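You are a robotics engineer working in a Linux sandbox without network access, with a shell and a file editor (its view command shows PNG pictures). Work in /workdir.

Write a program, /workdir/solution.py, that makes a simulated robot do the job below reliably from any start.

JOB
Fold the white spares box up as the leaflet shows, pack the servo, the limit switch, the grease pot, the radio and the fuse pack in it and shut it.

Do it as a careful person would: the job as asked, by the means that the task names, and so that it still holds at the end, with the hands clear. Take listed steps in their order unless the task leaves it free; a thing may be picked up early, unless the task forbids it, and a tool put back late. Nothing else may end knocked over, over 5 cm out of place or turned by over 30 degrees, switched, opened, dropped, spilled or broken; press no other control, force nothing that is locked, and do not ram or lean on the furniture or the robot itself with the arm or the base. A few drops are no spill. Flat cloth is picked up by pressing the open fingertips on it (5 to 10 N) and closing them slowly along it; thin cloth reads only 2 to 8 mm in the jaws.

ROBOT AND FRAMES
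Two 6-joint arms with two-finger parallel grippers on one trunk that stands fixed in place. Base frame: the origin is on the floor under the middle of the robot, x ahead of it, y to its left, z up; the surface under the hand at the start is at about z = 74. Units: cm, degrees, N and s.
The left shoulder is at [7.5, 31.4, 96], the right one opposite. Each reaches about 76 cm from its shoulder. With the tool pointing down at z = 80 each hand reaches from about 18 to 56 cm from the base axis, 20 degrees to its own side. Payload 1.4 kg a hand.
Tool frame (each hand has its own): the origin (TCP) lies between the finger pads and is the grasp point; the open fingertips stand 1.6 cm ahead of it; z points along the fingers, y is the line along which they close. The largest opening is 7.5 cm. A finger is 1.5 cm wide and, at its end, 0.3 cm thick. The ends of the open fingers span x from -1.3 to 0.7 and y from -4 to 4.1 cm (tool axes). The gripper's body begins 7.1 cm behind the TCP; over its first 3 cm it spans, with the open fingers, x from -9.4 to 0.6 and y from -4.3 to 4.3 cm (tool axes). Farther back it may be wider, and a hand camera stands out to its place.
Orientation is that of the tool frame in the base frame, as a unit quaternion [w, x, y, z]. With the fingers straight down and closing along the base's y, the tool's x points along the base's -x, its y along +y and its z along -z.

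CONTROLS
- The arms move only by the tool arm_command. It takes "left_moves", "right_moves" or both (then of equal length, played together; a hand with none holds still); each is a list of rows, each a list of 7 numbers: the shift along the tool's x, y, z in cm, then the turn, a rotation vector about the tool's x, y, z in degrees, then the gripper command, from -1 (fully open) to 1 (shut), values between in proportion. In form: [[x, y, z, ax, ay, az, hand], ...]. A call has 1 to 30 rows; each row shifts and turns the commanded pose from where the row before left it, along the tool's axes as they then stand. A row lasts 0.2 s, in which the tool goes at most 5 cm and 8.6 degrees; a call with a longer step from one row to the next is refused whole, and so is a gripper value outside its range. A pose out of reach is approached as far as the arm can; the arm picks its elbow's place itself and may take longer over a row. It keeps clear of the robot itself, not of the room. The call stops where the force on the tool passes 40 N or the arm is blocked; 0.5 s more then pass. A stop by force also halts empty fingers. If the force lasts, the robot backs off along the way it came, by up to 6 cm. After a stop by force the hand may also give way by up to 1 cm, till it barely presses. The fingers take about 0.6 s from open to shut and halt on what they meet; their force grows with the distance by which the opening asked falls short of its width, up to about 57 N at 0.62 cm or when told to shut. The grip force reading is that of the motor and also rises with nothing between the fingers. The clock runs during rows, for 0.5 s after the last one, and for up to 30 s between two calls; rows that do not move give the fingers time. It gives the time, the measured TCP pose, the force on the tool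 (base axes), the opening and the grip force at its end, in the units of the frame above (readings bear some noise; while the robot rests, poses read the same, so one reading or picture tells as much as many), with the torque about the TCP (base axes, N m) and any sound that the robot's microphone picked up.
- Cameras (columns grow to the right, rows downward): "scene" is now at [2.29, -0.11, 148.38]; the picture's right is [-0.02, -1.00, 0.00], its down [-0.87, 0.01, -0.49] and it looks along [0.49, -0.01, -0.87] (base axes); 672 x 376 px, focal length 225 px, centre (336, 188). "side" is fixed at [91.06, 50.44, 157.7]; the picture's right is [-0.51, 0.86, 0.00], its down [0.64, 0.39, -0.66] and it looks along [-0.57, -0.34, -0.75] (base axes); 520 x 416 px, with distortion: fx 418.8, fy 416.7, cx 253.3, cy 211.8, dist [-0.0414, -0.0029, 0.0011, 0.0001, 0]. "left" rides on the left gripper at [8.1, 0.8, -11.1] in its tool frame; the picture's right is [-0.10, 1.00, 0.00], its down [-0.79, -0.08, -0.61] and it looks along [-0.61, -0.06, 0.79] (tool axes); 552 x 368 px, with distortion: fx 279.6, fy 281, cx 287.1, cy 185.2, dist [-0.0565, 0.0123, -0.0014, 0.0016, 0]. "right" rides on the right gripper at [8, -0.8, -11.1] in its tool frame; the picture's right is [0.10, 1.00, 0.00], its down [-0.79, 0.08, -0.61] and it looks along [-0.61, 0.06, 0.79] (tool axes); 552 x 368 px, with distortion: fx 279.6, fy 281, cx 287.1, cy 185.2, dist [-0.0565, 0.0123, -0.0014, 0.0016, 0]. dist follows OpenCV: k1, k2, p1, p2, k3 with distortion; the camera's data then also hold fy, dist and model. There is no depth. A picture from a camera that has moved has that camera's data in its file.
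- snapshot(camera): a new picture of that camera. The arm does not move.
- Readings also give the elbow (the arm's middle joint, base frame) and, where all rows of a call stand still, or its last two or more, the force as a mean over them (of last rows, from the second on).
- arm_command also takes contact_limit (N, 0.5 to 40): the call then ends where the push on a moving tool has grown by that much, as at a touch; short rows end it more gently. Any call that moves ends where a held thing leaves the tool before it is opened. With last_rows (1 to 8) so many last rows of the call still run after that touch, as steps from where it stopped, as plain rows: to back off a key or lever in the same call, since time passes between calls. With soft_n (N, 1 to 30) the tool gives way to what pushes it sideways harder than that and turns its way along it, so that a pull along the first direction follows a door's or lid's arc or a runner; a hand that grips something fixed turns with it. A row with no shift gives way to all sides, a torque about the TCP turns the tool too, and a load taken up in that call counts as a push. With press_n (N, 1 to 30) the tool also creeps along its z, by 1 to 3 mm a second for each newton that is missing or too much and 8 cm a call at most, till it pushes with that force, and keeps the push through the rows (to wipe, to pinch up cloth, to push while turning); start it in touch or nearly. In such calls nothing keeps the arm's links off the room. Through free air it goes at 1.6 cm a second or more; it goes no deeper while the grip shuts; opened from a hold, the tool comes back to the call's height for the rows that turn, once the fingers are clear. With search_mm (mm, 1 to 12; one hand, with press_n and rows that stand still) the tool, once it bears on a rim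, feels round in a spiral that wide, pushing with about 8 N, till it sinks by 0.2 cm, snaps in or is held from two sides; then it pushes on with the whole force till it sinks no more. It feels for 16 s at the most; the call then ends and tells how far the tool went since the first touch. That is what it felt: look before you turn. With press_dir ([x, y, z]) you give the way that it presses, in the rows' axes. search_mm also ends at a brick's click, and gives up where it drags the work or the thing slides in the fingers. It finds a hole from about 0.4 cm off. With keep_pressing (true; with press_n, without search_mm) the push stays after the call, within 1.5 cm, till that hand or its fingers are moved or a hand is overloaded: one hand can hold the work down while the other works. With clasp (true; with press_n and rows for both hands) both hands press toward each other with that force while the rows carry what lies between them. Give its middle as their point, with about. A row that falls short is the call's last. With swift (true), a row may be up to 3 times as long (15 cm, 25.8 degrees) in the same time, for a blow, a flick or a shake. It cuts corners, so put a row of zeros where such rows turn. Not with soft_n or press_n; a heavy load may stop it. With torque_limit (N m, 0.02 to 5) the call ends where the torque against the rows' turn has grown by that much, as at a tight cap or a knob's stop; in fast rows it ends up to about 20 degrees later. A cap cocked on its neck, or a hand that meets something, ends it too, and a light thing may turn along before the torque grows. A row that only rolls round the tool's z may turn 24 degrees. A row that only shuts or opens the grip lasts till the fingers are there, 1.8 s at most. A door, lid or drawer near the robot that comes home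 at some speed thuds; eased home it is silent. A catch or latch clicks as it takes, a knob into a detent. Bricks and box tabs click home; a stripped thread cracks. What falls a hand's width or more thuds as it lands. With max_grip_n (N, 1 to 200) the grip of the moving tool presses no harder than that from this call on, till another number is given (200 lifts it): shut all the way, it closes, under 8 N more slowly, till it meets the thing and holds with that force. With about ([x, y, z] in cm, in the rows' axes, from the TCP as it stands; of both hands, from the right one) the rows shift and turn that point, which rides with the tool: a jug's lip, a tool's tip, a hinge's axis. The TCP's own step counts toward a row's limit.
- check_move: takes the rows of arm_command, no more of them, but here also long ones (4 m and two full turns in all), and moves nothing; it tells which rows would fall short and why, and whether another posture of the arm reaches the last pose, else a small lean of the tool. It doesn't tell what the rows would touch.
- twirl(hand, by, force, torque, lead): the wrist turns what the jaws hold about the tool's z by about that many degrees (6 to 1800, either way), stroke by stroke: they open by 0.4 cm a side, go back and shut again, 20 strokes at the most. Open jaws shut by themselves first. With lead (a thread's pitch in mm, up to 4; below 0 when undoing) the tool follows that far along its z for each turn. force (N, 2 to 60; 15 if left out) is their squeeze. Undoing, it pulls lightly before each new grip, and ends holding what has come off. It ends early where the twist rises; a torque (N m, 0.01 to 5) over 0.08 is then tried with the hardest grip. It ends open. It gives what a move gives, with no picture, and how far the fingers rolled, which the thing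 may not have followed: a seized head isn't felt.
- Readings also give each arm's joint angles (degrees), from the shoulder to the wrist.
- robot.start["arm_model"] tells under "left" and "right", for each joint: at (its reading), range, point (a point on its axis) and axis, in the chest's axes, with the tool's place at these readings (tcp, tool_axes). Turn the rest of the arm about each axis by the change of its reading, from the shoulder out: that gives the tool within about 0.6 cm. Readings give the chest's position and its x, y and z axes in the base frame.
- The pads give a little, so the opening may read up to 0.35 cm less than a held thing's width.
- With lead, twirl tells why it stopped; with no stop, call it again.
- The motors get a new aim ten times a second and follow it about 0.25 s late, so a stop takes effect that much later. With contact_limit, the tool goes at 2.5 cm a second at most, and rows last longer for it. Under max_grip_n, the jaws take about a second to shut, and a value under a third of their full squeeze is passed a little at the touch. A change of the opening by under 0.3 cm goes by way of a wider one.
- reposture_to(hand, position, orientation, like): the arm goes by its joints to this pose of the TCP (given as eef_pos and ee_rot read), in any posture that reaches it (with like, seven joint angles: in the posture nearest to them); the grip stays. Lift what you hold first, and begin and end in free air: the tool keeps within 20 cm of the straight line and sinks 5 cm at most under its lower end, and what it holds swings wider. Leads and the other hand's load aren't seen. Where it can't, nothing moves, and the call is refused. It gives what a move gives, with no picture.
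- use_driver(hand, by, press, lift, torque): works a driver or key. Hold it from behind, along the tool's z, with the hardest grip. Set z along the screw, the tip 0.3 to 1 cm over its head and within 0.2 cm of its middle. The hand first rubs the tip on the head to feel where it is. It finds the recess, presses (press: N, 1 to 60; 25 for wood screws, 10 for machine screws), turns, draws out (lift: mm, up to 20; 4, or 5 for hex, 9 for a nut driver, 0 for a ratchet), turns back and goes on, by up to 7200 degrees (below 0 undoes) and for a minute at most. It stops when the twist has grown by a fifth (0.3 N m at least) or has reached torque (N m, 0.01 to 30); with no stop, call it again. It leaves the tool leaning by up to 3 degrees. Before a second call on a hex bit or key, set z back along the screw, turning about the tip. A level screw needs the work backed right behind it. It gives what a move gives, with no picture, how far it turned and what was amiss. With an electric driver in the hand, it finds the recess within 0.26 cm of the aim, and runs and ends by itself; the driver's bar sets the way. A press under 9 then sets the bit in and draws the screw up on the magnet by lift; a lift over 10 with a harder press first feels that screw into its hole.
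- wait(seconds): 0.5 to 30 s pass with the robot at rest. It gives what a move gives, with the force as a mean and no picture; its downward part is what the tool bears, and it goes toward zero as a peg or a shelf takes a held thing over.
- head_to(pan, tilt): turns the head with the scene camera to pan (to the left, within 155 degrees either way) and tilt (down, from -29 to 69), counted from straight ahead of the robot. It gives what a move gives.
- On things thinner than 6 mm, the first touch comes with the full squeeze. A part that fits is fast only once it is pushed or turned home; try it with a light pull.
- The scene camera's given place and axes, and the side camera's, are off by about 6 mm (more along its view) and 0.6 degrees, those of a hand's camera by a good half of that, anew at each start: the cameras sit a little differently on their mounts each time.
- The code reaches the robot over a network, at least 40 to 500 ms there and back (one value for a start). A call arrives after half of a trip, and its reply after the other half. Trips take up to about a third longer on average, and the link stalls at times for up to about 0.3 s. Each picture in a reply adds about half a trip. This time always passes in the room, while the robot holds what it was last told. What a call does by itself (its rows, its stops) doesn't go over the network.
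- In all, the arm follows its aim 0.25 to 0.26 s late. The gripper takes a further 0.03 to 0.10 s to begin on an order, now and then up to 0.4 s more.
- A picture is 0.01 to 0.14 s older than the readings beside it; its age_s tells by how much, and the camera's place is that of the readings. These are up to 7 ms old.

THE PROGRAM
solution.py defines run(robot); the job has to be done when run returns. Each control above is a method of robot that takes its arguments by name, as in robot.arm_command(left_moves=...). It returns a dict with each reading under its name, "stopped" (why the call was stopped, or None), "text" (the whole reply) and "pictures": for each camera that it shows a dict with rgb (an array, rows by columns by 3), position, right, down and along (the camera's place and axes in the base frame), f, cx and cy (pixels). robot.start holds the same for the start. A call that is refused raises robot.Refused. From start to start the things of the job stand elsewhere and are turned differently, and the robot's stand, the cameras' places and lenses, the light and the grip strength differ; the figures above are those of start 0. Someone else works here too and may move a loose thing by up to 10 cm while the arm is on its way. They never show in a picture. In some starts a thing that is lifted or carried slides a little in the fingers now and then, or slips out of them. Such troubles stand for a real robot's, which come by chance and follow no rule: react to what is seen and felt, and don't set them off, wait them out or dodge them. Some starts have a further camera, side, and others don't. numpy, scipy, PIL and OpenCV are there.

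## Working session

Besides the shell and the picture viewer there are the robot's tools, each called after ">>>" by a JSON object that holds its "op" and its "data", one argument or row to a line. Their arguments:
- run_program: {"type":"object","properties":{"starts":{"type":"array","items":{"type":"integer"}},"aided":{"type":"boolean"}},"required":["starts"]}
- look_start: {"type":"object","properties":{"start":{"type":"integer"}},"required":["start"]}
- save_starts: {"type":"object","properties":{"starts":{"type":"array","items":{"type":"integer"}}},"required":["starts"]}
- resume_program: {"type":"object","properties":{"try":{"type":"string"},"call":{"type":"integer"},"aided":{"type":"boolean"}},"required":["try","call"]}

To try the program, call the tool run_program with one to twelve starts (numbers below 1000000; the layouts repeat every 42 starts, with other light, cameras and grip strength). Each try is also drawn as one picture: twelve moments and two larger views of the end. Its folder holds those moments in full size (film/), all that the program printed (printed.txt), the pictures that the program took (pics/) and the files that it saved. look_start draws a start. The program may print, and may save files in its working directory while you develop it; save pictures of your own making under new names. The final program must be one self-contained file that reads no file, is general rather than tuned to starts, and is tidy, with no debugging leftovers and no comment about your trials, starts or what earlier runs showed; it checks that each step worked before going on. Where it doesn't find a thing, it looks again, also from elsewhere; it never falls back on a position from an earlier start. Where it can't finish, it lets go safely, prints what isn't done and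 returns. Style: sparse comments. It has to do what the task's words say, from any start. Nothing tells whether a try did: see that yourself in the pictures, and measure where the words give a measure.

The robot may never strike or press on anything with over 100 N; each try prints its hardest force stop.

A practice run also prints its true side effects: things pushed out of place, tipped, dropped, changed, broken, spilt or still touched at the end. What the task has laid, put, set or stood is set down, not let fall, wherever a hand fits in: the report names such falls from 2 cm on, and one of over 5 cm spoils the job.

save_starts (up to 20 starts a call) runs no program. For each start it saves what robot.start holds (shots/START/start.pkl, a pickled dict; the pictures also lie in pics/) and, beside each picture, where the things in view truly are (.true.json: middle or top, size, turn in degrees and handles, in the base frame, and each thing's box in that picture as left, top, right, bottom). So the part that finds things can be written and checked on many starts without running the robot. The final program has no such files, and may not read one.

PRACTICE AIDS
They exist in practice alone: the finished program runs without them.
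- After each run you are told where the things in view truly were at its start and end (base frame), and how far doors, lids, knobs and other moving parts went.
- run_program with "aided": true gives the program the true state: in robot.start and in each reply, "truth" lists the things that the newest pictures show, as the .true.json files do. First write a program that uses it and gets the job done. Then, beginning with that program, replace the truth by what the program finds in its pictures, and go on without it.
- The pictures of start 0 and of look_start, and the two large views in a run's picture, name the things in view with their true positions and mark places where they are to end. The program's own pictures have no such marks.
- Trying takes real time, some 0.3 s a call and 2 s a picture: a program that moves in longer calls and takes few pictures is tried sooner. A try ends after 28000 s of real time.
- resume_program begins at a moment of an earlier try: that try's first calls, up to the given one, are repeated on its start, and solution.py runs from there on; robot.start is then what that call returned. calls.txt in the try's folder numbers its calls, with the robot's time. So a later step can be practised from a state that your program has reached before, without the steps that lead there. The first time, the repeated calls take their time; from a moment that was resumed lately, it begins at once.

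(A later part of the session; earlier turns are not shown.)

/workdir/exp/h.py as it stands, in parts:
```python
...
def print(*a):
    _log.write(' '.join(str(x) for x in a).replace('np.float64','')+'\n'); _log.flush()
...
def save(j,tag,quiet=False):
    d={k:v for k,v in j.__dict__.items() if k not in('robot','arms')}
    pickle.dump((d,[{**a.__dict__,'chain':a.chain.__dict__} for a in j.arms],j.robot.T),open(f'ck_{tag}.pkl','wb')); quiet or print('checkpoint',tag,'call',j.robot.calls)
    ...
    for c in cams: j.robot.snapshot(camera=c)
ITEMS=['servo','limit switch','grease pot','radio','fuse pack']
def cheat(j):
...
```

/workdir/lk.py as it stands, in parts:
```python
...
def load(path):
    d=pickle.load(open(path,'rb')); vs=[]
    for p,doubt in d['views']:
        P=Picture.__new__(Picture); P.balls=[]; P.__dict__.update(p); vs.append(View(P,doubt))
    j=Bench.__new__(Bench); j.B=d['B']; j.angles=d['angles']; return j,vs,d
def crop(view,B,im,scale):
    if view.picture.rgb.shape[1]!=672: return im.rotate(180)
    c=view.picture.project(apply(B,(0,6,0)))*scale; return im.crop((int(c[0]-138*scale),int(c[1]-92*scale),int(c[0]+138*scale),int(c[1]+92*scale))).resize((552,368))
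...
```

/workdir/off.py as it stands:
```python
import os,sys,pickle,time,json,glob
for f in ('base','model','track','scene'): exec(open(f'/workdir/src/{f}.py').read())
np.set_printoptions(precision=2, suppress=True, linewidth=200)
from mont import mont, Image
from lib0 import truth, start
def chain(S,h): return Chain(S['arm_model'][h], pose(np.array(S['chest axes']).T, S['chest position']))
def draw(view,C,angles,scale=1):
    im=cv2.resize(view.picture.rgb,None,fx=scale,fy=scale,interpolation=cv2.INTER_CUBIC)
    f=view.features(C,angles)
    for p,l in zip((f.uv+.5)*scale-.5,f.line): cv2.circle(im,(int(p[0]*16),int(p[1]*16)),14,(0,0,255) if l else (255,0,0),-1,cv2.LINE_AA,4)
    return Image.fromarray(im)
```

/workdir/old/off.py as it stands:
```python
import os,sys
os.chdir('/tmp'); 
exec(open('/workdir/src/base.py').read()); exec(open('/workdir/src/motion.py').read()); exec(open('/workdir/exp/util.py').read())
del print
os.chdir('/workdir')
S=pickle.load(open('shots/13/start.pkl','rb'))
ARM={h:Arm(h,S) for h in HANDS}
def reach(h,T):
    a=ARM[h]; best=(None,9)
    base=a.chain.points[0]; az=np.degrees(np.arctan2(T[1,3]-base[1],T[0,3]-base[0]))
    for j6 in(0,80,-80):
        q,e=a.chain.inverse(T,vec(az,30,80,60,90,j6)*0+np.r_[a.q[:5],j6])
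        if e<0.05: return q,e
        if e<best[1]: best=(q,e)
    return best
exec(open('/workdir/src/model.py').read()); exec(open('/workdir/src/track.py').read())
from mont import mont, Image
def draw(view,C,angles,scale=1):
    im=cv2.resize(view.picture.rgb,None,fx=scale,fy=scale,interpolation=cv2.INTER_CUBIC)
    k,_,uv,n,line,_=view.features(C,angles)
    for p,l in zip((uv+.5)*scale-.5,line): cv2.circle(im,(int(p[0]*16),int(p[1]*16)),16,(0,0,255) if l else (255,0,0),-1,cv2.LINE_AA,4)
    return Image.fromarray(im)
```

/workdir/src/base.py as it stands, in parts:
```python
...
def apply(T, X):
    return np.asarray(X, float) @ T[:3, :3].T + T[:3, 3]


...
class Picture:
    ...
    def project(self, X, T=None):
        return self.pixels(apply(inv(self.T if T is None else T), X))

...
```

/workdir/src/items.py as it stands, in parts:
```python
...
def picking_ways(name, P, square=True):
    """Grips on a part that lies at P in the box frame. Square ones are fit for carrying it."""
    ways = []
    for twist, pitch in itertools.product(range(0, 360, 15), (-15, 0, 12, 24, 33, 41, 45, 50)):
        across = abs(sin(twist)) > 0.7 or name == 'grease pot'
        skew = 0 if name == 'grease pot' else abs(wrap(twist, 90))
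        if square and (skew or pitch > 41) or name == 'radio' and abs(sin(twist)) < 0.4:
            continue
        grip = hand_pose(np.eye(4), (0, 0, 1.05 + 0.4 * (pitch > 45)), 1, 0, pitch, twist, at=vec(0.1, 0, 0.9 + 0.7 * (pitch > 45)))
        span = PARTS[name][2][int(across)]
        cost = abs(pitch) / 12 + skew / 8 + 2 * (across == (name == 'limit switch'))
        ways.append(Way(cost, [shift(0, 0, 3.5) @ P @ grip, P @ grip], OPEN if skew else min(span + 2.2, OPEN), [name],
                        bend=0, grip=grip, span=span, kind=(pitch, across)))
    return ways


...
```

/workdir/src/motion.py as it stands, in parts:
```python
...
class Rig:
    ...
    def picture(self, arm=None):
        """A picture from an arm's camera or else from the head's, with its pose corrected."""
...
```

```bash
cd /workdir && ./sm 079 | sed -E 's/\(([-0-9]+), (np\.)?(True|False)_?\)/\1/g; s/grasp //g; s/limit switch/sw/g; s/grease pot/pot/g; s/fuse pack/fuse/g; s/NOTE //g; s/♪click, click/♪/g'
```

```text
start46: |1| [45]s-: l→15 r24→37 l-12→60 >(43.4,10.8,-20) r24→79 >(42.1,11.4,-13) [146]s+: l→8 l→18 l→24 l→35 l→74 |2| [238]be-L→91 [259]be+L→91 >(48.2,7.9,10) shift servo [282]servoR 0 m1.31 m1.15 shift radio [295]radioL 0 m1.48 m1.47 MOVED 312 box [42.4, 11.7, 74.1] [48.5, 8.4, 74.2] [317]fe-R→82 >(40.2,7.5,-15) [346]fe+R→83 |3| [361]roll: l12→13 l12→17 >(42.8,8.5,20) [410]lift front→37,61 >(41.1,5.4,-24) [443]tuck→39,86 [491]tuck→53,112 [547]tuck ♪ [587]seat |4| [602]w+: l-12→16 l-12→32 l→76 l→90 [681]w-: l→10 l-12→40 l-12→71 >(39.8,6.1,1) l→92 [767]flap: l→15 l→59 |5| [800]servoR 0 m1.24 m1.45 [821]swR 24 m1.12 m1.20 [841]potL 33 m1.28 m1.19 [863]radioL 0 m1.48 m1.28 shift fuse [885]fuseL 50 m0.92 m0.86 [900]fuseL 24 m1.20 m1.23 |6| [920]seat [933]hoist→13,-3 [946]seat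 [956]raise_back→35,10 |7| path A cost 1.0 [975]tuck_flap sabotage 85,87,84,91,90?,91?,90,89→96,99 |8|
start53: |1| [45]s-: l12→15 l24→37 l24→60 >(49.2,5.5,21) l24→78 [136]s+: l24→15 l24→26 l24→48 l24→76 |2| [212]be+L→88 [232]be-R→91 [253]fe-R→82 >(45.2,1.5,-21) [287]fe+R→82 |3| >(45.2,1.3,-2) [322]roll: r24→13 r24→28 [361]lift front→43,55 >(44.6,-0.9,-26) [397]tuck→54,58 [428]tuck ♪ [472]seat |4| [489]flap: l12→19 l12→72 >(53.2,-4.0,16) [538]w-: l→26 l12→43 l24→76 l24→95 [621]w+: l→12 l12→44 l12→84 l→94 |5| shift servo [704]servoR 50 m1.24 MOVED 714 box [53.1, -4.4, 74.2] [40.5, 2.4, 74.1] STOP the box was not made out
start54: |1| [45]s-: r→14 r-12→29 r-12→50 r-12→68 >(45.1,-10.7,-4) r-12→74 r-12→75 [178]s+: r→4 r→17 r→21 r→28 r→62 r-12→72 r-12→78 |2| [306]be-R→91 [327]fe-R→83 [347]fe+R→81 >(41.8,-18.1,17) shift servo [367]servoR 0 m1.24 m1.22 shift limit [380]swR 0 m1.35 m1.39 shift radio [391]radioL 0 m1.36 m1.23 MOVED 408 box [46.1, -9.9, 74.2] [42.4, -18.9, 74.1] [413]be+R→86 |3| [434]roll: r12→12 r12→18 [470]lift front→44,62/68 >(37.5,-15.2,3) [505]tuck ♪ [554]seat |4| [569]w+: l→22/13 l→25/18 l→32 l→80 l→93 [659]w-: l→28/21 l→30 l12→40 l24→75 l12→91 [759]flap: l→9 l→26 l12→44 l12→71 |5| [830]servoR 0 m1.24 m1.44 [852]swR 0 m1.37 m1.38 [872]potR 0 m1.57 m1.37 [894]radioL 24 m1.21 m1.48 [914]fuseL 41 m1.31 m1.47 shift fuse STOP the fuse is out of reach
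start57: |1| [45]s-: l24→9 >(47.3,6.2,12) l24→13 l24→28 l24→38 l24→61 l24→74 l24→76 [191]s+: l-12→14 l-12→20 l-12→26 l24→28 l24→41 l12→78(sh0.68) |2| [306]be+L→88 [325]be-R→90 [344]fe-R→83 >(42.7,-0.1,8) shift servo [367]servoR 0 m1.23 m1.29 shift greas [378]potR 0 m1.72 m1.76 MOVED 398 box [44.3, 5.6, 74.1] [42.5, 0.0, 74.2] [403]fe+R→82 |3| [424]roll: r12→4 r12→28 [458]lift front→35,62 >(42.9,-1.6,-21) [494]tuck ♪ [537]seat |4| [552]flap: l→18 l→34 l→69 >(40.4,-3.5,-2) [620]w-: l→29 l→34/26 l→70 l→83/89 l→86 l→93 [746]w+: l→21/15 l !775FORCE→19 l→18/25 l-12→42 l-12→84 l-12→94 |5| [865]servoR 0 m1.25→(sh0.68) m1.57 [887]swR 0 m1.36→(sh0.67)→(sh0.67) m1.37 [908]potR 0 m1.76 m1.26 [931]radioL 0 m1.13→(sh0.63)→(sh0.64) m1.21 [952]fuseL 24 m1.14 [954]fuseL 24 m1.01 m1.53 |6| [977]seat [989]hoist→16,-9 [1002]seat [1013]hoist→10,0 [1026]seat [1037]raise_back→41,0 |7| path A cost 0.0 [1056]tuck_flap sabotage 85,86,83,98,94?,92?,89,89→95,80 |8|
start61: |1| [45]s-: l→14 l-12→27 l-12→30 l-12→35 l-12→58 >(46.7,11.0,4) l-12→77 [171]s+: l-12→13 l-12→31 l→44 l→74 l→76 |2| [264]be-L→91 [284]be+L→90 >(46.3,7.0,9) shift limit [304]swR 24 m1.13 m1.09 MOVED 327 box [46.1, 9.0, 74.1] [46.3, 6.0, 74.2] [332]fe-R MOVED 339 pot [35.3, -11.7, 75.2] [32.4, -6.2, 75.2]→82 >(38.3,7.0,-15) shift greas [350]potR 0 m0.44 MOVED 360 box [46.0, 6.0, 74.1] [39.4, 6.4, 74.1] ♪thud [365]fe+R→82 |3| [383]roll: l12→13 l12→18 >(41.0,4.9,3) [436]lift front→29,67 [459]lift front→36,65 >(37.2,1.4,-10) [493]tuck ♪ [536]seat |4| [553]w+: l→21 l !581FORCE→29/20 l→38 l→76 l→92 [647]w-: l→2 l→9 l→11 l→26 l→28 l→36 l→53 l→79 >(36.4,-0.2,-9) l→93 [835]flap: l→17(sh0.69) l→83/33 |5| [869]servoR 0 m1.26→(sh0.63) m1.50 [890]swR 0 m1.40→(sh0.60) m1.39 STOP the pot was not found
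start62: |1| [45]s+: l12→14 l12→26 l12→41 l12→77 [122]s-: r→18 l12→33 l12→75 |2| [185]be-R→91 [205]fe-R→82 >(40.1,-8.0,20) [238]fe+R→81 >(38.2,-1.7,22) [273]be+L→76 >(37.8,-2.1,19) [301]be+L→91 |3| [321]roll: r12→17 [339]lift front→27,72 [363]lift front→38,72 >(34.7,-9.9,10) [398]tuck ♪ [444]seat |4| [459]w+: l→21 l→32 l→78 l→94 >(37.6,-10.3,5) [552]flap: l→16 l→32 l→68 [606]w-: l→29/22 l12→43 l12→81 l12→93 |5| [683]servoR 0 m1.24 m1.54 [704]swR 0 m1.43 m1.33 [725]potR -15 m1.67 m1.59 [746]radioL 12 m1.21→(sh0.67)→(sh0.66) m1.03 [770]fuseL 24 m1.53 m1.57 |6| [795]seat [805]hoist→12,0(sh0.68) [820]seat [829]raise_back→40,0 |7| path A cost 0.0 [848]tuck_flap sabotage 88,86,82,94,94?,92?,89,89→76,97 path B cost 0.0 [885]tuck_flap→83,111(sh0.67) |8|
start66: |1| [45]s+: r24→4 r24→19 r24→35 r24→67 r24→79 [138]s-: r12→8 r24→28 r24→54 r24→76 |2| [220]be-L→91 [242]fe+R→83 >(37.8,8.1,-26) [274]be+L→83 [297]be+L→93 >(45.6,2.7,6) [328]fe-R→82 |3| [348]roll: r24→0 >(43.6,0.7,6) r12→6 r12→25 [413]lift front→41,57 >(37.7,-0.7,-8) [449]tuck !460FORCE ♪ [491]seat |4| [507]w+: l→17/10 l→31 l→77 l→48 l→86 l→93 [629]w-: l→9 l→28 l→68 l→87 l→93 [731]flap: l→16 l→73(sh0.67) |5| [765]servoR 0 m1.44 m1.58 [786]swR 24 m1.16 m1.17 [809]potR 0 m1.63 m1.25 [829]radioL 33 m0.78 m1.46 [851]fuseL 0 m1.58→(sh0.62)→(sh0.64) m1.37 |6| [874]seat [887]hoist→13,-3 [903]seat [913]raise_back→26,22 |7| path A cost 1.0 [932]tuck_flap sabotage 89,88,79,103,94?,94?,90?,90→95,81(sh0.67) |8|
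start67: |1| [45]s+: l→15 l→32 l→62 l→76 [120]s-: l→0 l→15 r12→42 r12→75 |2| [200]be-L→91 [219]be+L→87 [241]fe+R→82 >(43.0,5.9,7) [270]fe-R→81 |3| [289]roll: r24→15 [307]lift front→29,64 [329]lift front→38,63 >(36.6,0.1,-6) [363]tuck ♪ [404]seat |4| [418]w+: l→20/14 l→36 l→78 l→93 [490]w-: l→4 l→9 l→30 l→66 l→87 l→95 [609]flap: l→18 l→72 |5| [644]servoR -15 m1.05 m1.56 [666]swR 0 m1.33 m1.37 [687]potR 0 m1.50 m1.58 >(32.5,1.0,-5) [722]radioL -15 m1.45 m1.27 [743]fuseL 12 m1.35 m1.35 |6| [765]seat [778]hoist→8,0 [791]seat [801]raise_back→34,13 |7| path A cost 0.7 [820]tuck_flap→95,87 |8|
start75: |1| [45]s+: l→14 l-12→31 l-12→53 >(43.3,18.5,-173) l→67 l-12→75 [153]s-: l→7 l→21 l→39 l→73 l→76 |2| [245]be+L→91 [267]fe-L→82 [285]fe+L→82 >(41.9,21.2,175) [315]be-L→85 [337]be-L→92 |3| [356]roll: l12→13 l12→19 [394]lift front→34,69 >(41.2,19.0,-167) [434]tuck ♪ [478]seat |4| [493]w+: r→19 >(42.9,18.2,175) r24→38 r12→80 r24→95 [588]w-: r-12→8/14 r12→34 r24→74 r12→92 [670]flap: r→17 r12→35 r24→70 |5| [726]servoR 33 m1.32 m1.16 [751]swR 41 m1.18→(sh0.67) m0.70 >(43.9,18.3,176) [786]potR 41 m0.75→(sh0.66)→(sh0.67) m1.10 shift radio [812]radioL 41 m1.25 m1.08 shift radio [827]radioL 0 m1.19 m1.16 shift radio [839]radioL 0 m1.22 m1.16 shift radio [851]radioL 0 m1.21 m1.16 shift radio [863]radioL 0 m1.24 m1.14 shift radio [875]radioL 0 m1.19 m1.16 shift radio [887]radioL 0 m1.21 m1.14 shift radio [899]radioL 0 m1.22 m1.13 STOP the radio could not be packed
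start76: |1| [45]s-: r-12→13 >(46.0,-8.7,11) r-12→24 r-12→26 >(45.9,-8.3,9) r-12→34 l24→59 >(47.5,-5.6,21) l24→76 >(48.0,-2.9,26) [210]s+: l24→14 l24→25 l24→40 l24→77 |2| [292]fe-R→83 >(47.5,-5.6,20) [324]be-R→92 >(45.9,1.0,22) [361]be+L→89 >(43.7,-2.1,4) [393]fe+R→82 |3| [414]roll: r12→17 [433]lift front→14,87 [457]lift front→5,62 [475]lift front→38,74 >(41.9,-7.5,-19) [507]tuck ♪ [556]seat |4| [572]flap: l→16 l→40 l→69 >(45.9,-8.7,-1)→(sh0.68) [636]w-: l→24 l24→44 >(50.1,-9.3,9) l24→82 >(50.2,-9.4,13) l24→97 [743]w+: l12→12 l12→33 l→79 l→96 |5| shift servo [829]servoR 50 m1.39 m1.29 [846]servoR 24 m1.44 m1.41 [865]swR 24 m1.22 m1.24 [888]potR 0 m1.67 m1.54 [908]radioL 24 m1.29 m1.51 [932]fuseL 41 m1.27 m1.55 |6| >(46.8,-7.8,14) [967]seat [979]hoist→10,0 [993]seat [1007]raise_back→34,12 |7| path A cost 0.0 [1027]tuck_flap sabotage 84,89,74,104,96?,93?,90,90?→48,48 path B cost 0.0 [1061]tuck_flap→85,95 |8|
start77: |1| [45]s-: l→15 l-12→34 l-12→52 l-12→71 >(39.0,13.5,-10) l→78 [152]s+: l→0 l→10 l→31 l→63 l !236FORCE→72 l→77 |2| [261]be-L→91 [282]be+L→88 >(34.7,14.3,-16) [316]fe+R→82 >(41.3,14.1,18) [345]fe-R→82 |3| [364]roll: l12→17 >(41.6,9.2,29) [396]lift front→49,55 >(37.3,6.3,-14) [433]tuck ♪ [474]seat |4| [489]w+: l→17 l→31 l→77 l→92 [569]w-: l→15 l→33 l→70 l→88 l-12→94 [674]flap: l→28/19 l→71 |5| [709]servoR 0 m1.34 m1.45 [733]swR 0 m1.37 m1.37 [753]potR 24 m1.39 m1.38 [773]radioL 0 m1.38 m1.42 [796]fuseL 41 m1.47 [798]fuseL 33 m1.38 m1.43 |6| [820]seat [833]hoist→3,12/-1 >(37.7,6.1,-3) [857]seat [869]raise_back→38,4 |7| path A cost 1.0 [888]tuck_flap→97,87 |8|
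start81: |1| [45]s+: r24→17 r24→27 r24→42 r24→72 r12→79 [142]s-: l→16 r12→42 r24→76 |2| [203]be-L→91 [221]fe+R→82 >(39.9,9.9,-19) [253]be+L→86 >(43.3,7.2,12) [286]fe-R→82 [303]be+L→90 |3| [322]roll: r24→19 [342]lift front→-3,59 [365]lift front→36,64 >(39.1,4.4,-16) [402]tuck ♪ [441]seat |4| [457]w+: l→16 l→38 l→76 l→92 [535]w-: l→8 l→10 l→32 l-12→71 l-12 !624FORCE→73 >(40.5,3.8,-3) l→83 l→93 [685]flap: l→16 l→69 |5| [719]servoR 0 m1.40 m1.46 [743]swR 12 m1.33 m1.27 shift greas [762]potR 50 m1.22 m1.21 [775]potR 24 m1.35 m1.27 [795]radioL 12 m1.19 m1.19 [818]fuseL 0 m1.54 m1.27 |6| [839]seat [850]hoist→12,-2 [865]seat [876]raise_back→45,-1/7 |7| path A cost 1.0 [895]tuck_flap→86,94 |8|
```

```bash
cd /workdir && cat > /tmp/c1.py <<'E'
exec(open('/workdir/lk.py').read().split("if __name__")[0])
import glob
ps=[]
for r in ('079_start46','079_start57','079_start62','079_start66','079_start67','079_start76','079_start77','079_start81','078_start42','078_start43','078_start69','078_start73'):
    p=max(glob.glob(f'/workdir/runs/{r}/look_*.pkl'),key=lambda s:int(s.split('_')[-1][:-4])); ps.append(p)
W=Image.new('RGB',(4*360,3*360))
for i,p in enumerate(ps):
    j,vs,d=load(p); v=vs[-1]; c=v.picture.project(apply(j.B,(0,0,3)))
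    im=Image.fromarray(v.picture.rgb.astype(np.uint8)).crop((int(c[0]-45),int(c[1]-45),int(c[0]+45),int(c[1]+45))).resize((360,360),Image.BICUBIC)
    W.paste(im,((i%4)*360,(i//4)*360)); print(p[14:],{n:(d['T'][n],n in d['fresh']) for n in ('back','lid','flap')})
W.save('/workdir/v/a.png')
E
python3 /tmp/c1.py
```

```text
079_start46/look_1008.pkl {'back': (86.6, False), 'lid': (83.9, False), 'flap': (91.2, False)}
079_start57/look_1093.pkl {'back': (86.6, False), 'lid': (84.1, False), 'flap': (91.2, False)}
079_start62/look_919.pkl {'back': (87.5, False), 'lid': (92.4, False), 'flap': (87.2, False)}
079_start66/look_963.pkl {'back': (88.4, False), 'lid': (80.3, False), 'flap': (88.4, False)}
079_start67/look_858.pkl {'back': (87.6, False), 'lid': (93.2, False), 'flap': (86.6, False)}
079_start76/look_1096.pkl {'back': (88.0, False), 'lid': (93.5, False), 'flap': (86.4, False)}
079_start77/look_927.pkl {'back': (87.5, False), 'lid': (93.7, False), 'flap': (86.0, False)}
079_start81/look_929.pkl {'back': (87.5, False), 'lid': (93.3, False), 'flap': (86.4, False)}
078_start42/look_923.pkl {'back': (87.5, False), 'lid': (93.1, False), 'flap': (86.6, False)}
078_start43/look_871.pkl {'back': (87.4, False), 'lid': (92.5, False), 'flap': (87.2, False)}
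078_start69/look_910.pkl {'back': (87.5, False), 'lid': (93.0, False), 'flap': (86.7, False)}
078_start73/look_875.pkl {'back': (87.5, False), 'lid': (93.8, False), 'flap': (85.9, False)}
```

View /workdir/v/a.png

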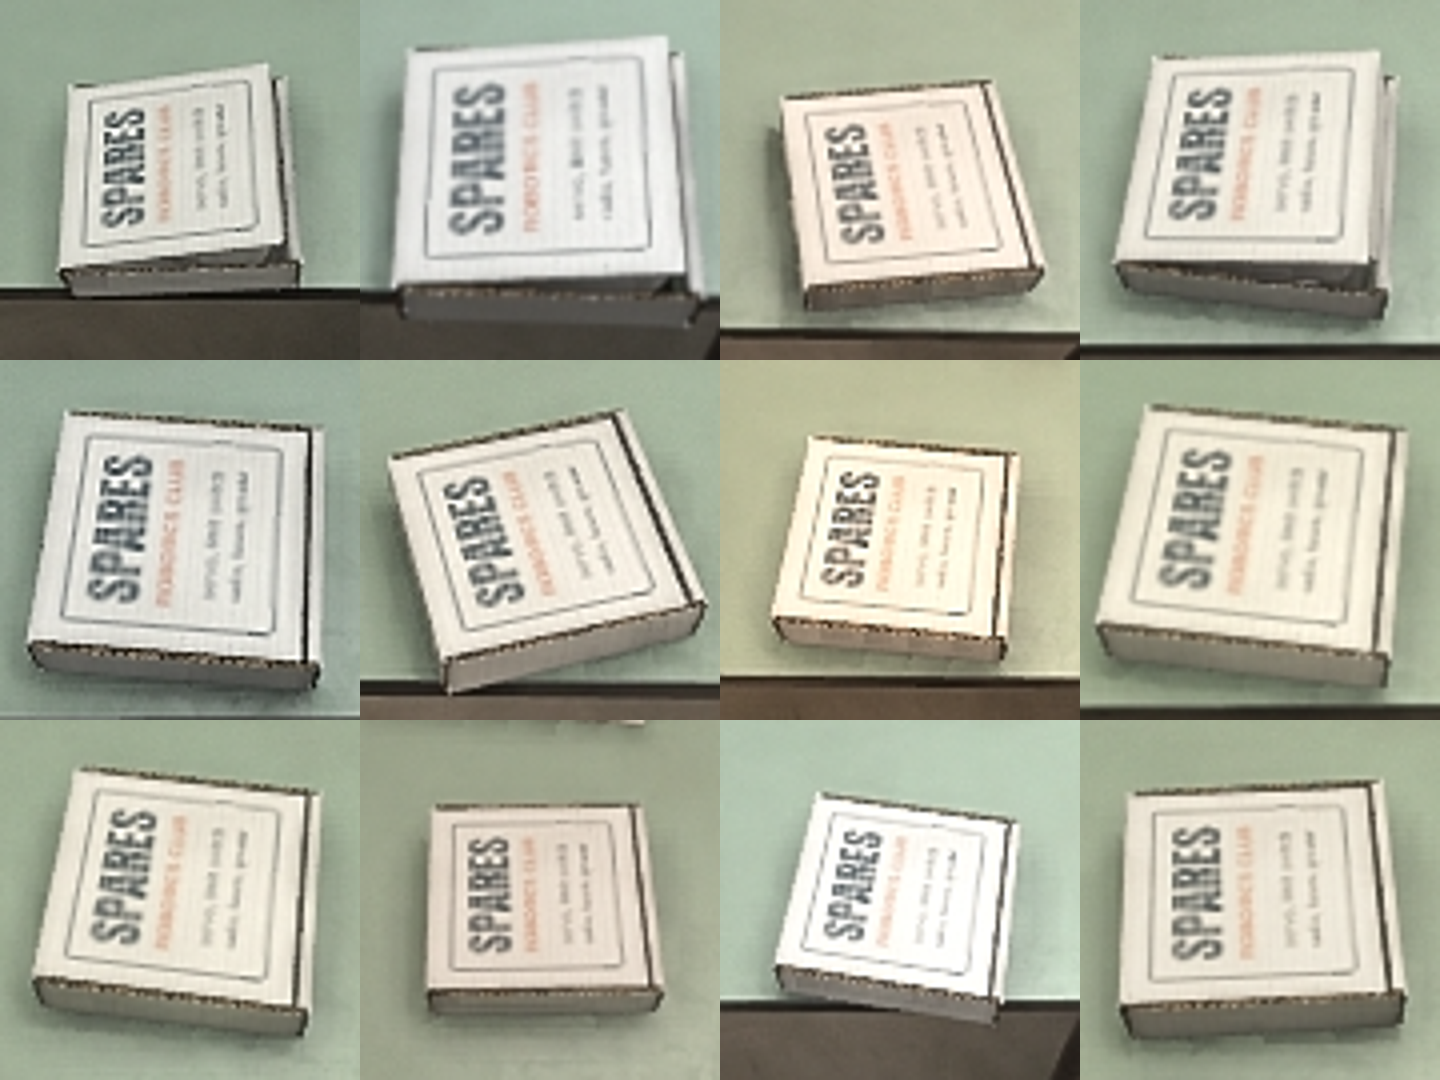

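```bash
cd /workdir && wc -l src/*.py && cat src/items.py
```

```text
   195 src/base.py
   106 src/bench.py
    81 src/calib.py
   437 src/folds.py
   257 src/items.py
   127 src/job.py
   185 src/lid.py
   115 src/model.py
   285 src/motion.py
    87 src/parts.py
   136 src/plan.py
    53 src/scene.py
   189 src/track.py
  2253 total


def floor_space(angles):
    """The corners of that part of the floor which the wings and the flap leave free as they come down."""
    left, right = (7.9 - 4.2 * sin(np.clip(angles['wing' + c] - 90, 0, 10)) for c in '-+')
    return np.array([(-left, -7.7), (right, 8.7)])


def picking_ways(name, P, square=True):
    """Grips on a part that lies at P in the box frame. Square ones are fit for carrying it."""
    ways = []
    for twist, pitch in itertools.product(range(0, 360, 15), (-15, 0, 12, 24, 33, 41, 45, 50)):
        across = abs(sin(twist)) > 0.7 or name == 'grease pot'
        skew = 0 if name == 'grease pot' else abs(wrap(twist, 90))
        if square and (skew or pitch > 41) or name == 'radio' and abs(sin(twist)) < 0.4:
            continue
        grip = hand_pose(np.eye(4), (0, 0, 1.05 + 0.4 * (pitch > 45)), 1, 0, pitch, twist, at=vec(0.1, 0, 0.9 + 0.7 * (pitch > 45)))
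        span = PARTS[name][2][int(across)]
        cost = abs(pitch) / 12 + skew / 8 + 2 * (across == (name == 'limit switch'))
        ways.append(Way(cost, [shift(0, 0, 3.5) @ P @ grip, P @ grip], OPEN if skew else min(span + 2.2, OPEN), [name],
                        bend=0, grip=grip, span=span, kind=(pitch, across)))
    return ways


def packing_ways(name, pick, packed, angles, end):
    """Places on the floor for a part in this grip. The pot goes in the middle, the others in the corners at that end."""
    ways, width = [], round(pick.span + 0.6, 1)
    cloud, finger = hand_cloud(width)
    middle, space = shift(0, 0.2 + 0.9 * end, 0), floor_space(angles) + ((0.9, 0.8), (-0.9, -1.6))
    angles = {**angles, **{ear: max(angles[ear], 90) + 4 for ear in ('back ear+', 'back ear-')}}
    for yaw in range(0, 360, 30 if name == 'grease pot' else 90):
        turned = planar(0, 0, yaw, CARD)
        rim = apply(turned, outline(name))
        low, high = space - (rim[:, :2].min(0), rim[:, :2].max(0))
        grid = np.array(list(itertools.product(*np.linspace(low, high, 21).T)))
        places = np.array([shift(u, v, 0) @ turned for u, v in grid])
        gap = gap_to(packed, spread(places, np.r_[outline(name), outline(name) / 2, apply(pick.grip, cloud[finger])]))
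        if name == 'grease pot':
            cost = 1.5 * np.linalg.norm(grid - middle[:2, 3], axis=1)
        else:
            cost = 1.5 * (np.minimum(grid - low, high - grid)[:, 0] + np.abs(grid[:, 1] - (high if end > 0 else low)[1]))
        cost += 8 * np.maximum(0.7 - gap, 0)
        tried = (Way(pick.cost + cost[i], [places[i] @ pick.grip, shift(0, 0, 7.5) @ places[i] @ pick.grip], width,
                     only=pick.arm, margin=0.3, bend=0, pick=pick, place=places[i]) for i in np.argsort(cost)[:120] if gap[i] > 0.15)
        ways += itertools.islice((way for way in tried if way.clear(angles)), 2)
    return ways


def leeway(name, P, angles):
    """How far a part at this pose of the box frame lies inside the way of the wings and the flap."""
    body = apply(P, outline(name) * (*np.divide(PARTS[name][0][:2], PARTS[name][2]), 1))[:, :2]
    low, high = floor_space(angles)
    return min((body - low).min(), (high - body).min())


class Packer(Folder):
    def __init__(self, robot):
        super().__init__(robot)
        self.packed = {}

    def overviews(self):
        """Pictures of the table, from the head and then from the hands."""
        self.park()
        yield self.picture()
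        for k, arm in itertools.product(range(4), self.arms):
            x, y = (self.B[:2, 3], (40, 30 * arm.side), (55, 20 * arm.side), (50, 50 * arm.side))[k]
            heading = bearing(y - arm.chain.points[0, 1], x - arm.chain.points[0, 0])
            goal = hand_pose(np.eye(4), (x, y, TABLE + 18), 1, 0, 30, heading + 90)
            if arm.room(goal[None])[0] > 3:
                self.travel({arm: goal}, 12, OPEN)
                yield self.picture(arm)
                self.park(arm)

    def spot(self, name, wrong=()):
        """Searches the table and the box for a part, but not at the wrong places."""
        areas = [(apply(self.B, middle), reach) for middle, reach in (((0, 0, 0), 60), ((0, 0, CARD), 12), ((0, 22, CARD), 14))]
        for picture in self.overviews():
            merit, P = max((sight_part(picture, name, *area, 0.3, wrong) for area in areas), key=lambda found: found[0])
            if merit > 0.52:
                return P
        raise Trouble(f'the {name} was not found')

    def close_look(self, arm, name, P):
        merit, P = sight_part(self.picture(arm), name, P[:3, 3], 12, 0.15)
        return P if merit > 0.55 else None

    def picks(self, name, square=True):
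        """The grips on a part that are in reach, the best of each kind for each arm."""
        ways = [w for w in picking_ways(name, inv(self.B) @ self.loose[name], square) if w.clearance(self.angles) > 0.5]
        table = self.costs(ways, self.B[None], 3 if square else 0.5)[0]
        found = {}
        for j, k in zip(*np.unravel_index(np.argsort(table, None), table.shape)):
            if np.isfinite(table[j, k]) and (k, ways[j].kind) not in found:
                found[k, ways[j].kind] = Way(**{**vars(ways[j]), 'arm': self.arms[k], 'cost': table[j, k]})
        return list(found.values())

    def grasp(self, name, pick):
        """Looks at the part from just above it and shuts the jaws on it. Tells whether they hold it."""
        arm, P = pick.arm, self.loose.pop(name)
        self.hover(arm, shift(0, 0, 3.5) @ P @ pick.grip, pick.width)
        seen = self.close_look(arm, name, P)
        if seen is None:
            return False
        turn = 0 if name == 'grease pot' else wrap(yaw_of(seen) - yaw_of(P), 180)
        self.loose[name] = seen = planar(*seen[:2, 3], yaw_of(P) + turn, P[2, 3])
        if apart(seen, P)[0] > 1.5 or abs(turn) > 12:
            return False
        self.go(arm, shift(0, 0, 2.2) @ seen @ pick.grip, speed=5)
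        self.settle(arm, 0.2)
        if not self.go(arm, seen @ pick.grip, speed=4):
            self.settle(arm, 0.2)
            self.jaws(arm, 0, rest=6, max_grip_n=30)
            if arm.width > 1.4:
                return True
        self.let_go(arm, pick.width)
        return False

    def free_move(self, arm, name, avoid):
        """A short move for a held part, to a free place within easy reach and away from these points."""
        P, rim = self.loose[name], apply(self.B, footprint(self.angles))

        def fitness(move):
            path = spread(np.array([shift(*s * move) @ P for s in np.arange(1, 7) / 6]), outline(name))
            end = path[-1, :, :2]
            free = min(self.part_gap(path, [name]).min(), np.linalg.norm(path[:, ::2, None] - rim, axis=-1).min() + 0.5,
                       gap_to({name: shift(*move) @ P}, avoid), end[:, 0].min() - self.edge,
                       np.min([end - self.bounds[0], self.bounds[1] - end]) + 5,
                       Way(0, [inv(self.B) @ shift(*s * move) @ arm.goal for s in (0.5, 1)], OPEN).clearance(self.angles))
            radius = np.linalg.norm((P[:3, 3] + move - arm.chain.points[0])[:2])
            return 20 * min(free, 1) + 2 * min(free, 4) + min(arm.room((shift(*move) @ arm.goal)[None])[0], 3) - abs(radius - 42)

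        return max((r * vec(cos(a), sin(a), 0) for r in (2, 4, 8, 12, 16) for a in range(0, 360, 20)), key=fitness)

    def in_box(self, name):
        return np.abs((inv(self.B) @ self.loose[name])[:2, 3]).max() < 8

    def inward_move(self, name):
        """A short move for a held part, away from the walls."""
        P = inv(self.B) @ self.loose[name]

        def fitness(move):
            Q = shift(*move) @ P
            return min(leeway(name, Q, self.angles), 0.9) + min(gap_to(self.packed, apply(Q, outline(name))), 0.3) - 0.1 * np.linalg.norm(move)

        return self.B[:3, :3] @ max((r * vec(cos(a), sin(a), 0) for r in (1, 1.5, 2) for a in range(0, 360, 15)), key=fitness)

    def shift_part(self, name, goal=None):
        """Shifts a part that no square grip reaches, lies too near a wall, or is in the way of the box's slide to a goal."""
        picks = self.picks(name, False)
        if not picks:
            raise Trouble(f'the {name} is out of reach')
        arm = picks[0].arm
        if self.grasp(name, picks[0]):
            avoid = swept(self.B, self.B if goal is None else goal, footprint(self.angles)).reshape(-1, 3)
            move, start = self.inward_move(name) if self.in_box(name) else self.free_move(arm, name, avoid), arm.goal
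            self.go(arm, *[shift(*(s * move + (0, 0, up))) @ start for s, up in ((0.15, 0.8), (1, 0.8), (1, 0))], speed=5, rest=2)
            self.let_go(arm, min(arm.width + 2, OPEN), 3.5)
            self.look(arm)
            self.note_part(name, self.close_look(arm, name, shift(*move) @ self.loose[name]))

    def in_the_way(self, name, goal):
        if name not in self.loose or self.in_box(name):
            return False
        rim, part = footprint(self.angles), {name: self.loose[name]}
        return gap_to(part, swept(self.B, goal, rim)).min() < min(0.3, gap_to(part, apply(self.B, rim)) - 0.3)

    def slide_box(self, goal):
        """Takes the parts that the card would sweep along out of its way first."""
        for _, name in itertools.product(range(3), PARTS):
            if self.in_the_way(name, goal) and self.picks(name, False):
                self.shift_part(name, goal)
        super().slide_box(goal)

    def note_part(self, name, P):
        """Counts a part that was seen at P as packed or loose."""
        self.loose.pop(name, None)
        if P is not None and leeway(name, inv(self.B) @ P, self.angles) > 0:
            self.packed[name] = inv(self.B) @ P
        elif P is not None:
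            self.loose[name] = P

    def lower_in(self, way):
        """Lowers a held part to its place on the floor. Tells whether it got there."""
        arm, goal = way.arm, self.B @ way.poses[0]
        self.go(arm, shift(0, 0, 5.8) @ goal, speed=6)
        self.settle(arm, 0.2)
        for above in (2.8, 1.2, -0.1):
            if self.go(arm, shift(0, 0, above) @ goal, speed=4) or arm.width < 1.4:
                return False
            if arm.force[2] > 12:
                return (arm.now - goal)[2, 3] < 1.3
            if above > 2:
                self.settle(arm, 0.15)
        return True

    def take_stock(self, picture, reach):
        """Updates where the packed parts lie. Returns those that the picture shows."""
        sightings = {name: sight_part(picture, name, (self.B @ P)[:3, 3], reach, 0.2) for name, P in self.packed.items()}
        seen = {name: inv(self.B) @ P for name, (merit, P) in sightings.items() if merit > 0.8}
        self.packed.update(seen)
        return seen

    def stow(self, name, way):
        """Carries the held part into the box and sets it down."""
        arm = way.arm
        del self.loose[name]
        arm.busy = True
        for _ in range(4):
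            self.travel({arm: self.B @ way.poses[1]}, self.height() + 0.6)
            if arm.width < 1.4:
                break
            self.take_stock(self.look(arm).views[0].picture, 8)
            better = self.best(self.places_for(name, way.pick)) or way
            if apart(better.place, way.place)[0] > 0.8 or apart(better.place, way.place)[1] > 1:
                way = better
                self.travel({arm: self.B @ way.poses[1]}, self.height() + 0.6)
            if self.lower_in(way):
                break
        if arm.width > 1.4:
            self.jaws(arm, arm.width + 1.0, rest=3)
        self.go(arm, shift(0, 0, 7) @ arm.goal, speed=6)
        self.jaws(arm, OPEN, rest=2, max_grip_n=200)
        self.take_stock(self.look(arm).views[0].picture, 2.5)
        self.note_part(name, self.close_look(arm, name, self.B @ way.place))
        arm.busy = False

    def places_for(self, name, pick):
        end = -1 if pick.arm is self.front_arm() else 1
        if name != 'grease pot' and sum(end * T[1, 3] > 2.5 for T in self.packed.values()) > 1:
            end = -end
        return packing_ways(name, pick, self.packed, self.angles, end)

    def packing_way(self, name):
        """The best way to pick a part up and put it in, or None."""
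        ways = [way for pick in self.picks(name) for way in self.places_for(name, pick)]
        goal = self.better_place([ways])[1] if ways and not self.best(ways) else None
        if goal is not None:
            self.slide_box(goal)
        return self.best(ways)

    def pack(self, name):
        wrong = []
        for _ in range(8):
            if name not in self.loose:
                self.note_part(name, self.spot(name, wrong))
            if name in self.packed:
                return
            before, way = self.loose[name], not self.in_box(name) and self.packing_way(name)
            if not way:
                self.shift_part(name)
            elif self.grasp(name, way.pick):
                self.stow(name, way)
            elif name not in self.loose:
                wrong.append(before[:2, 3])
            if name in self.packed:
                return
        raise Trouble(f'the {name} could not be packed')
```

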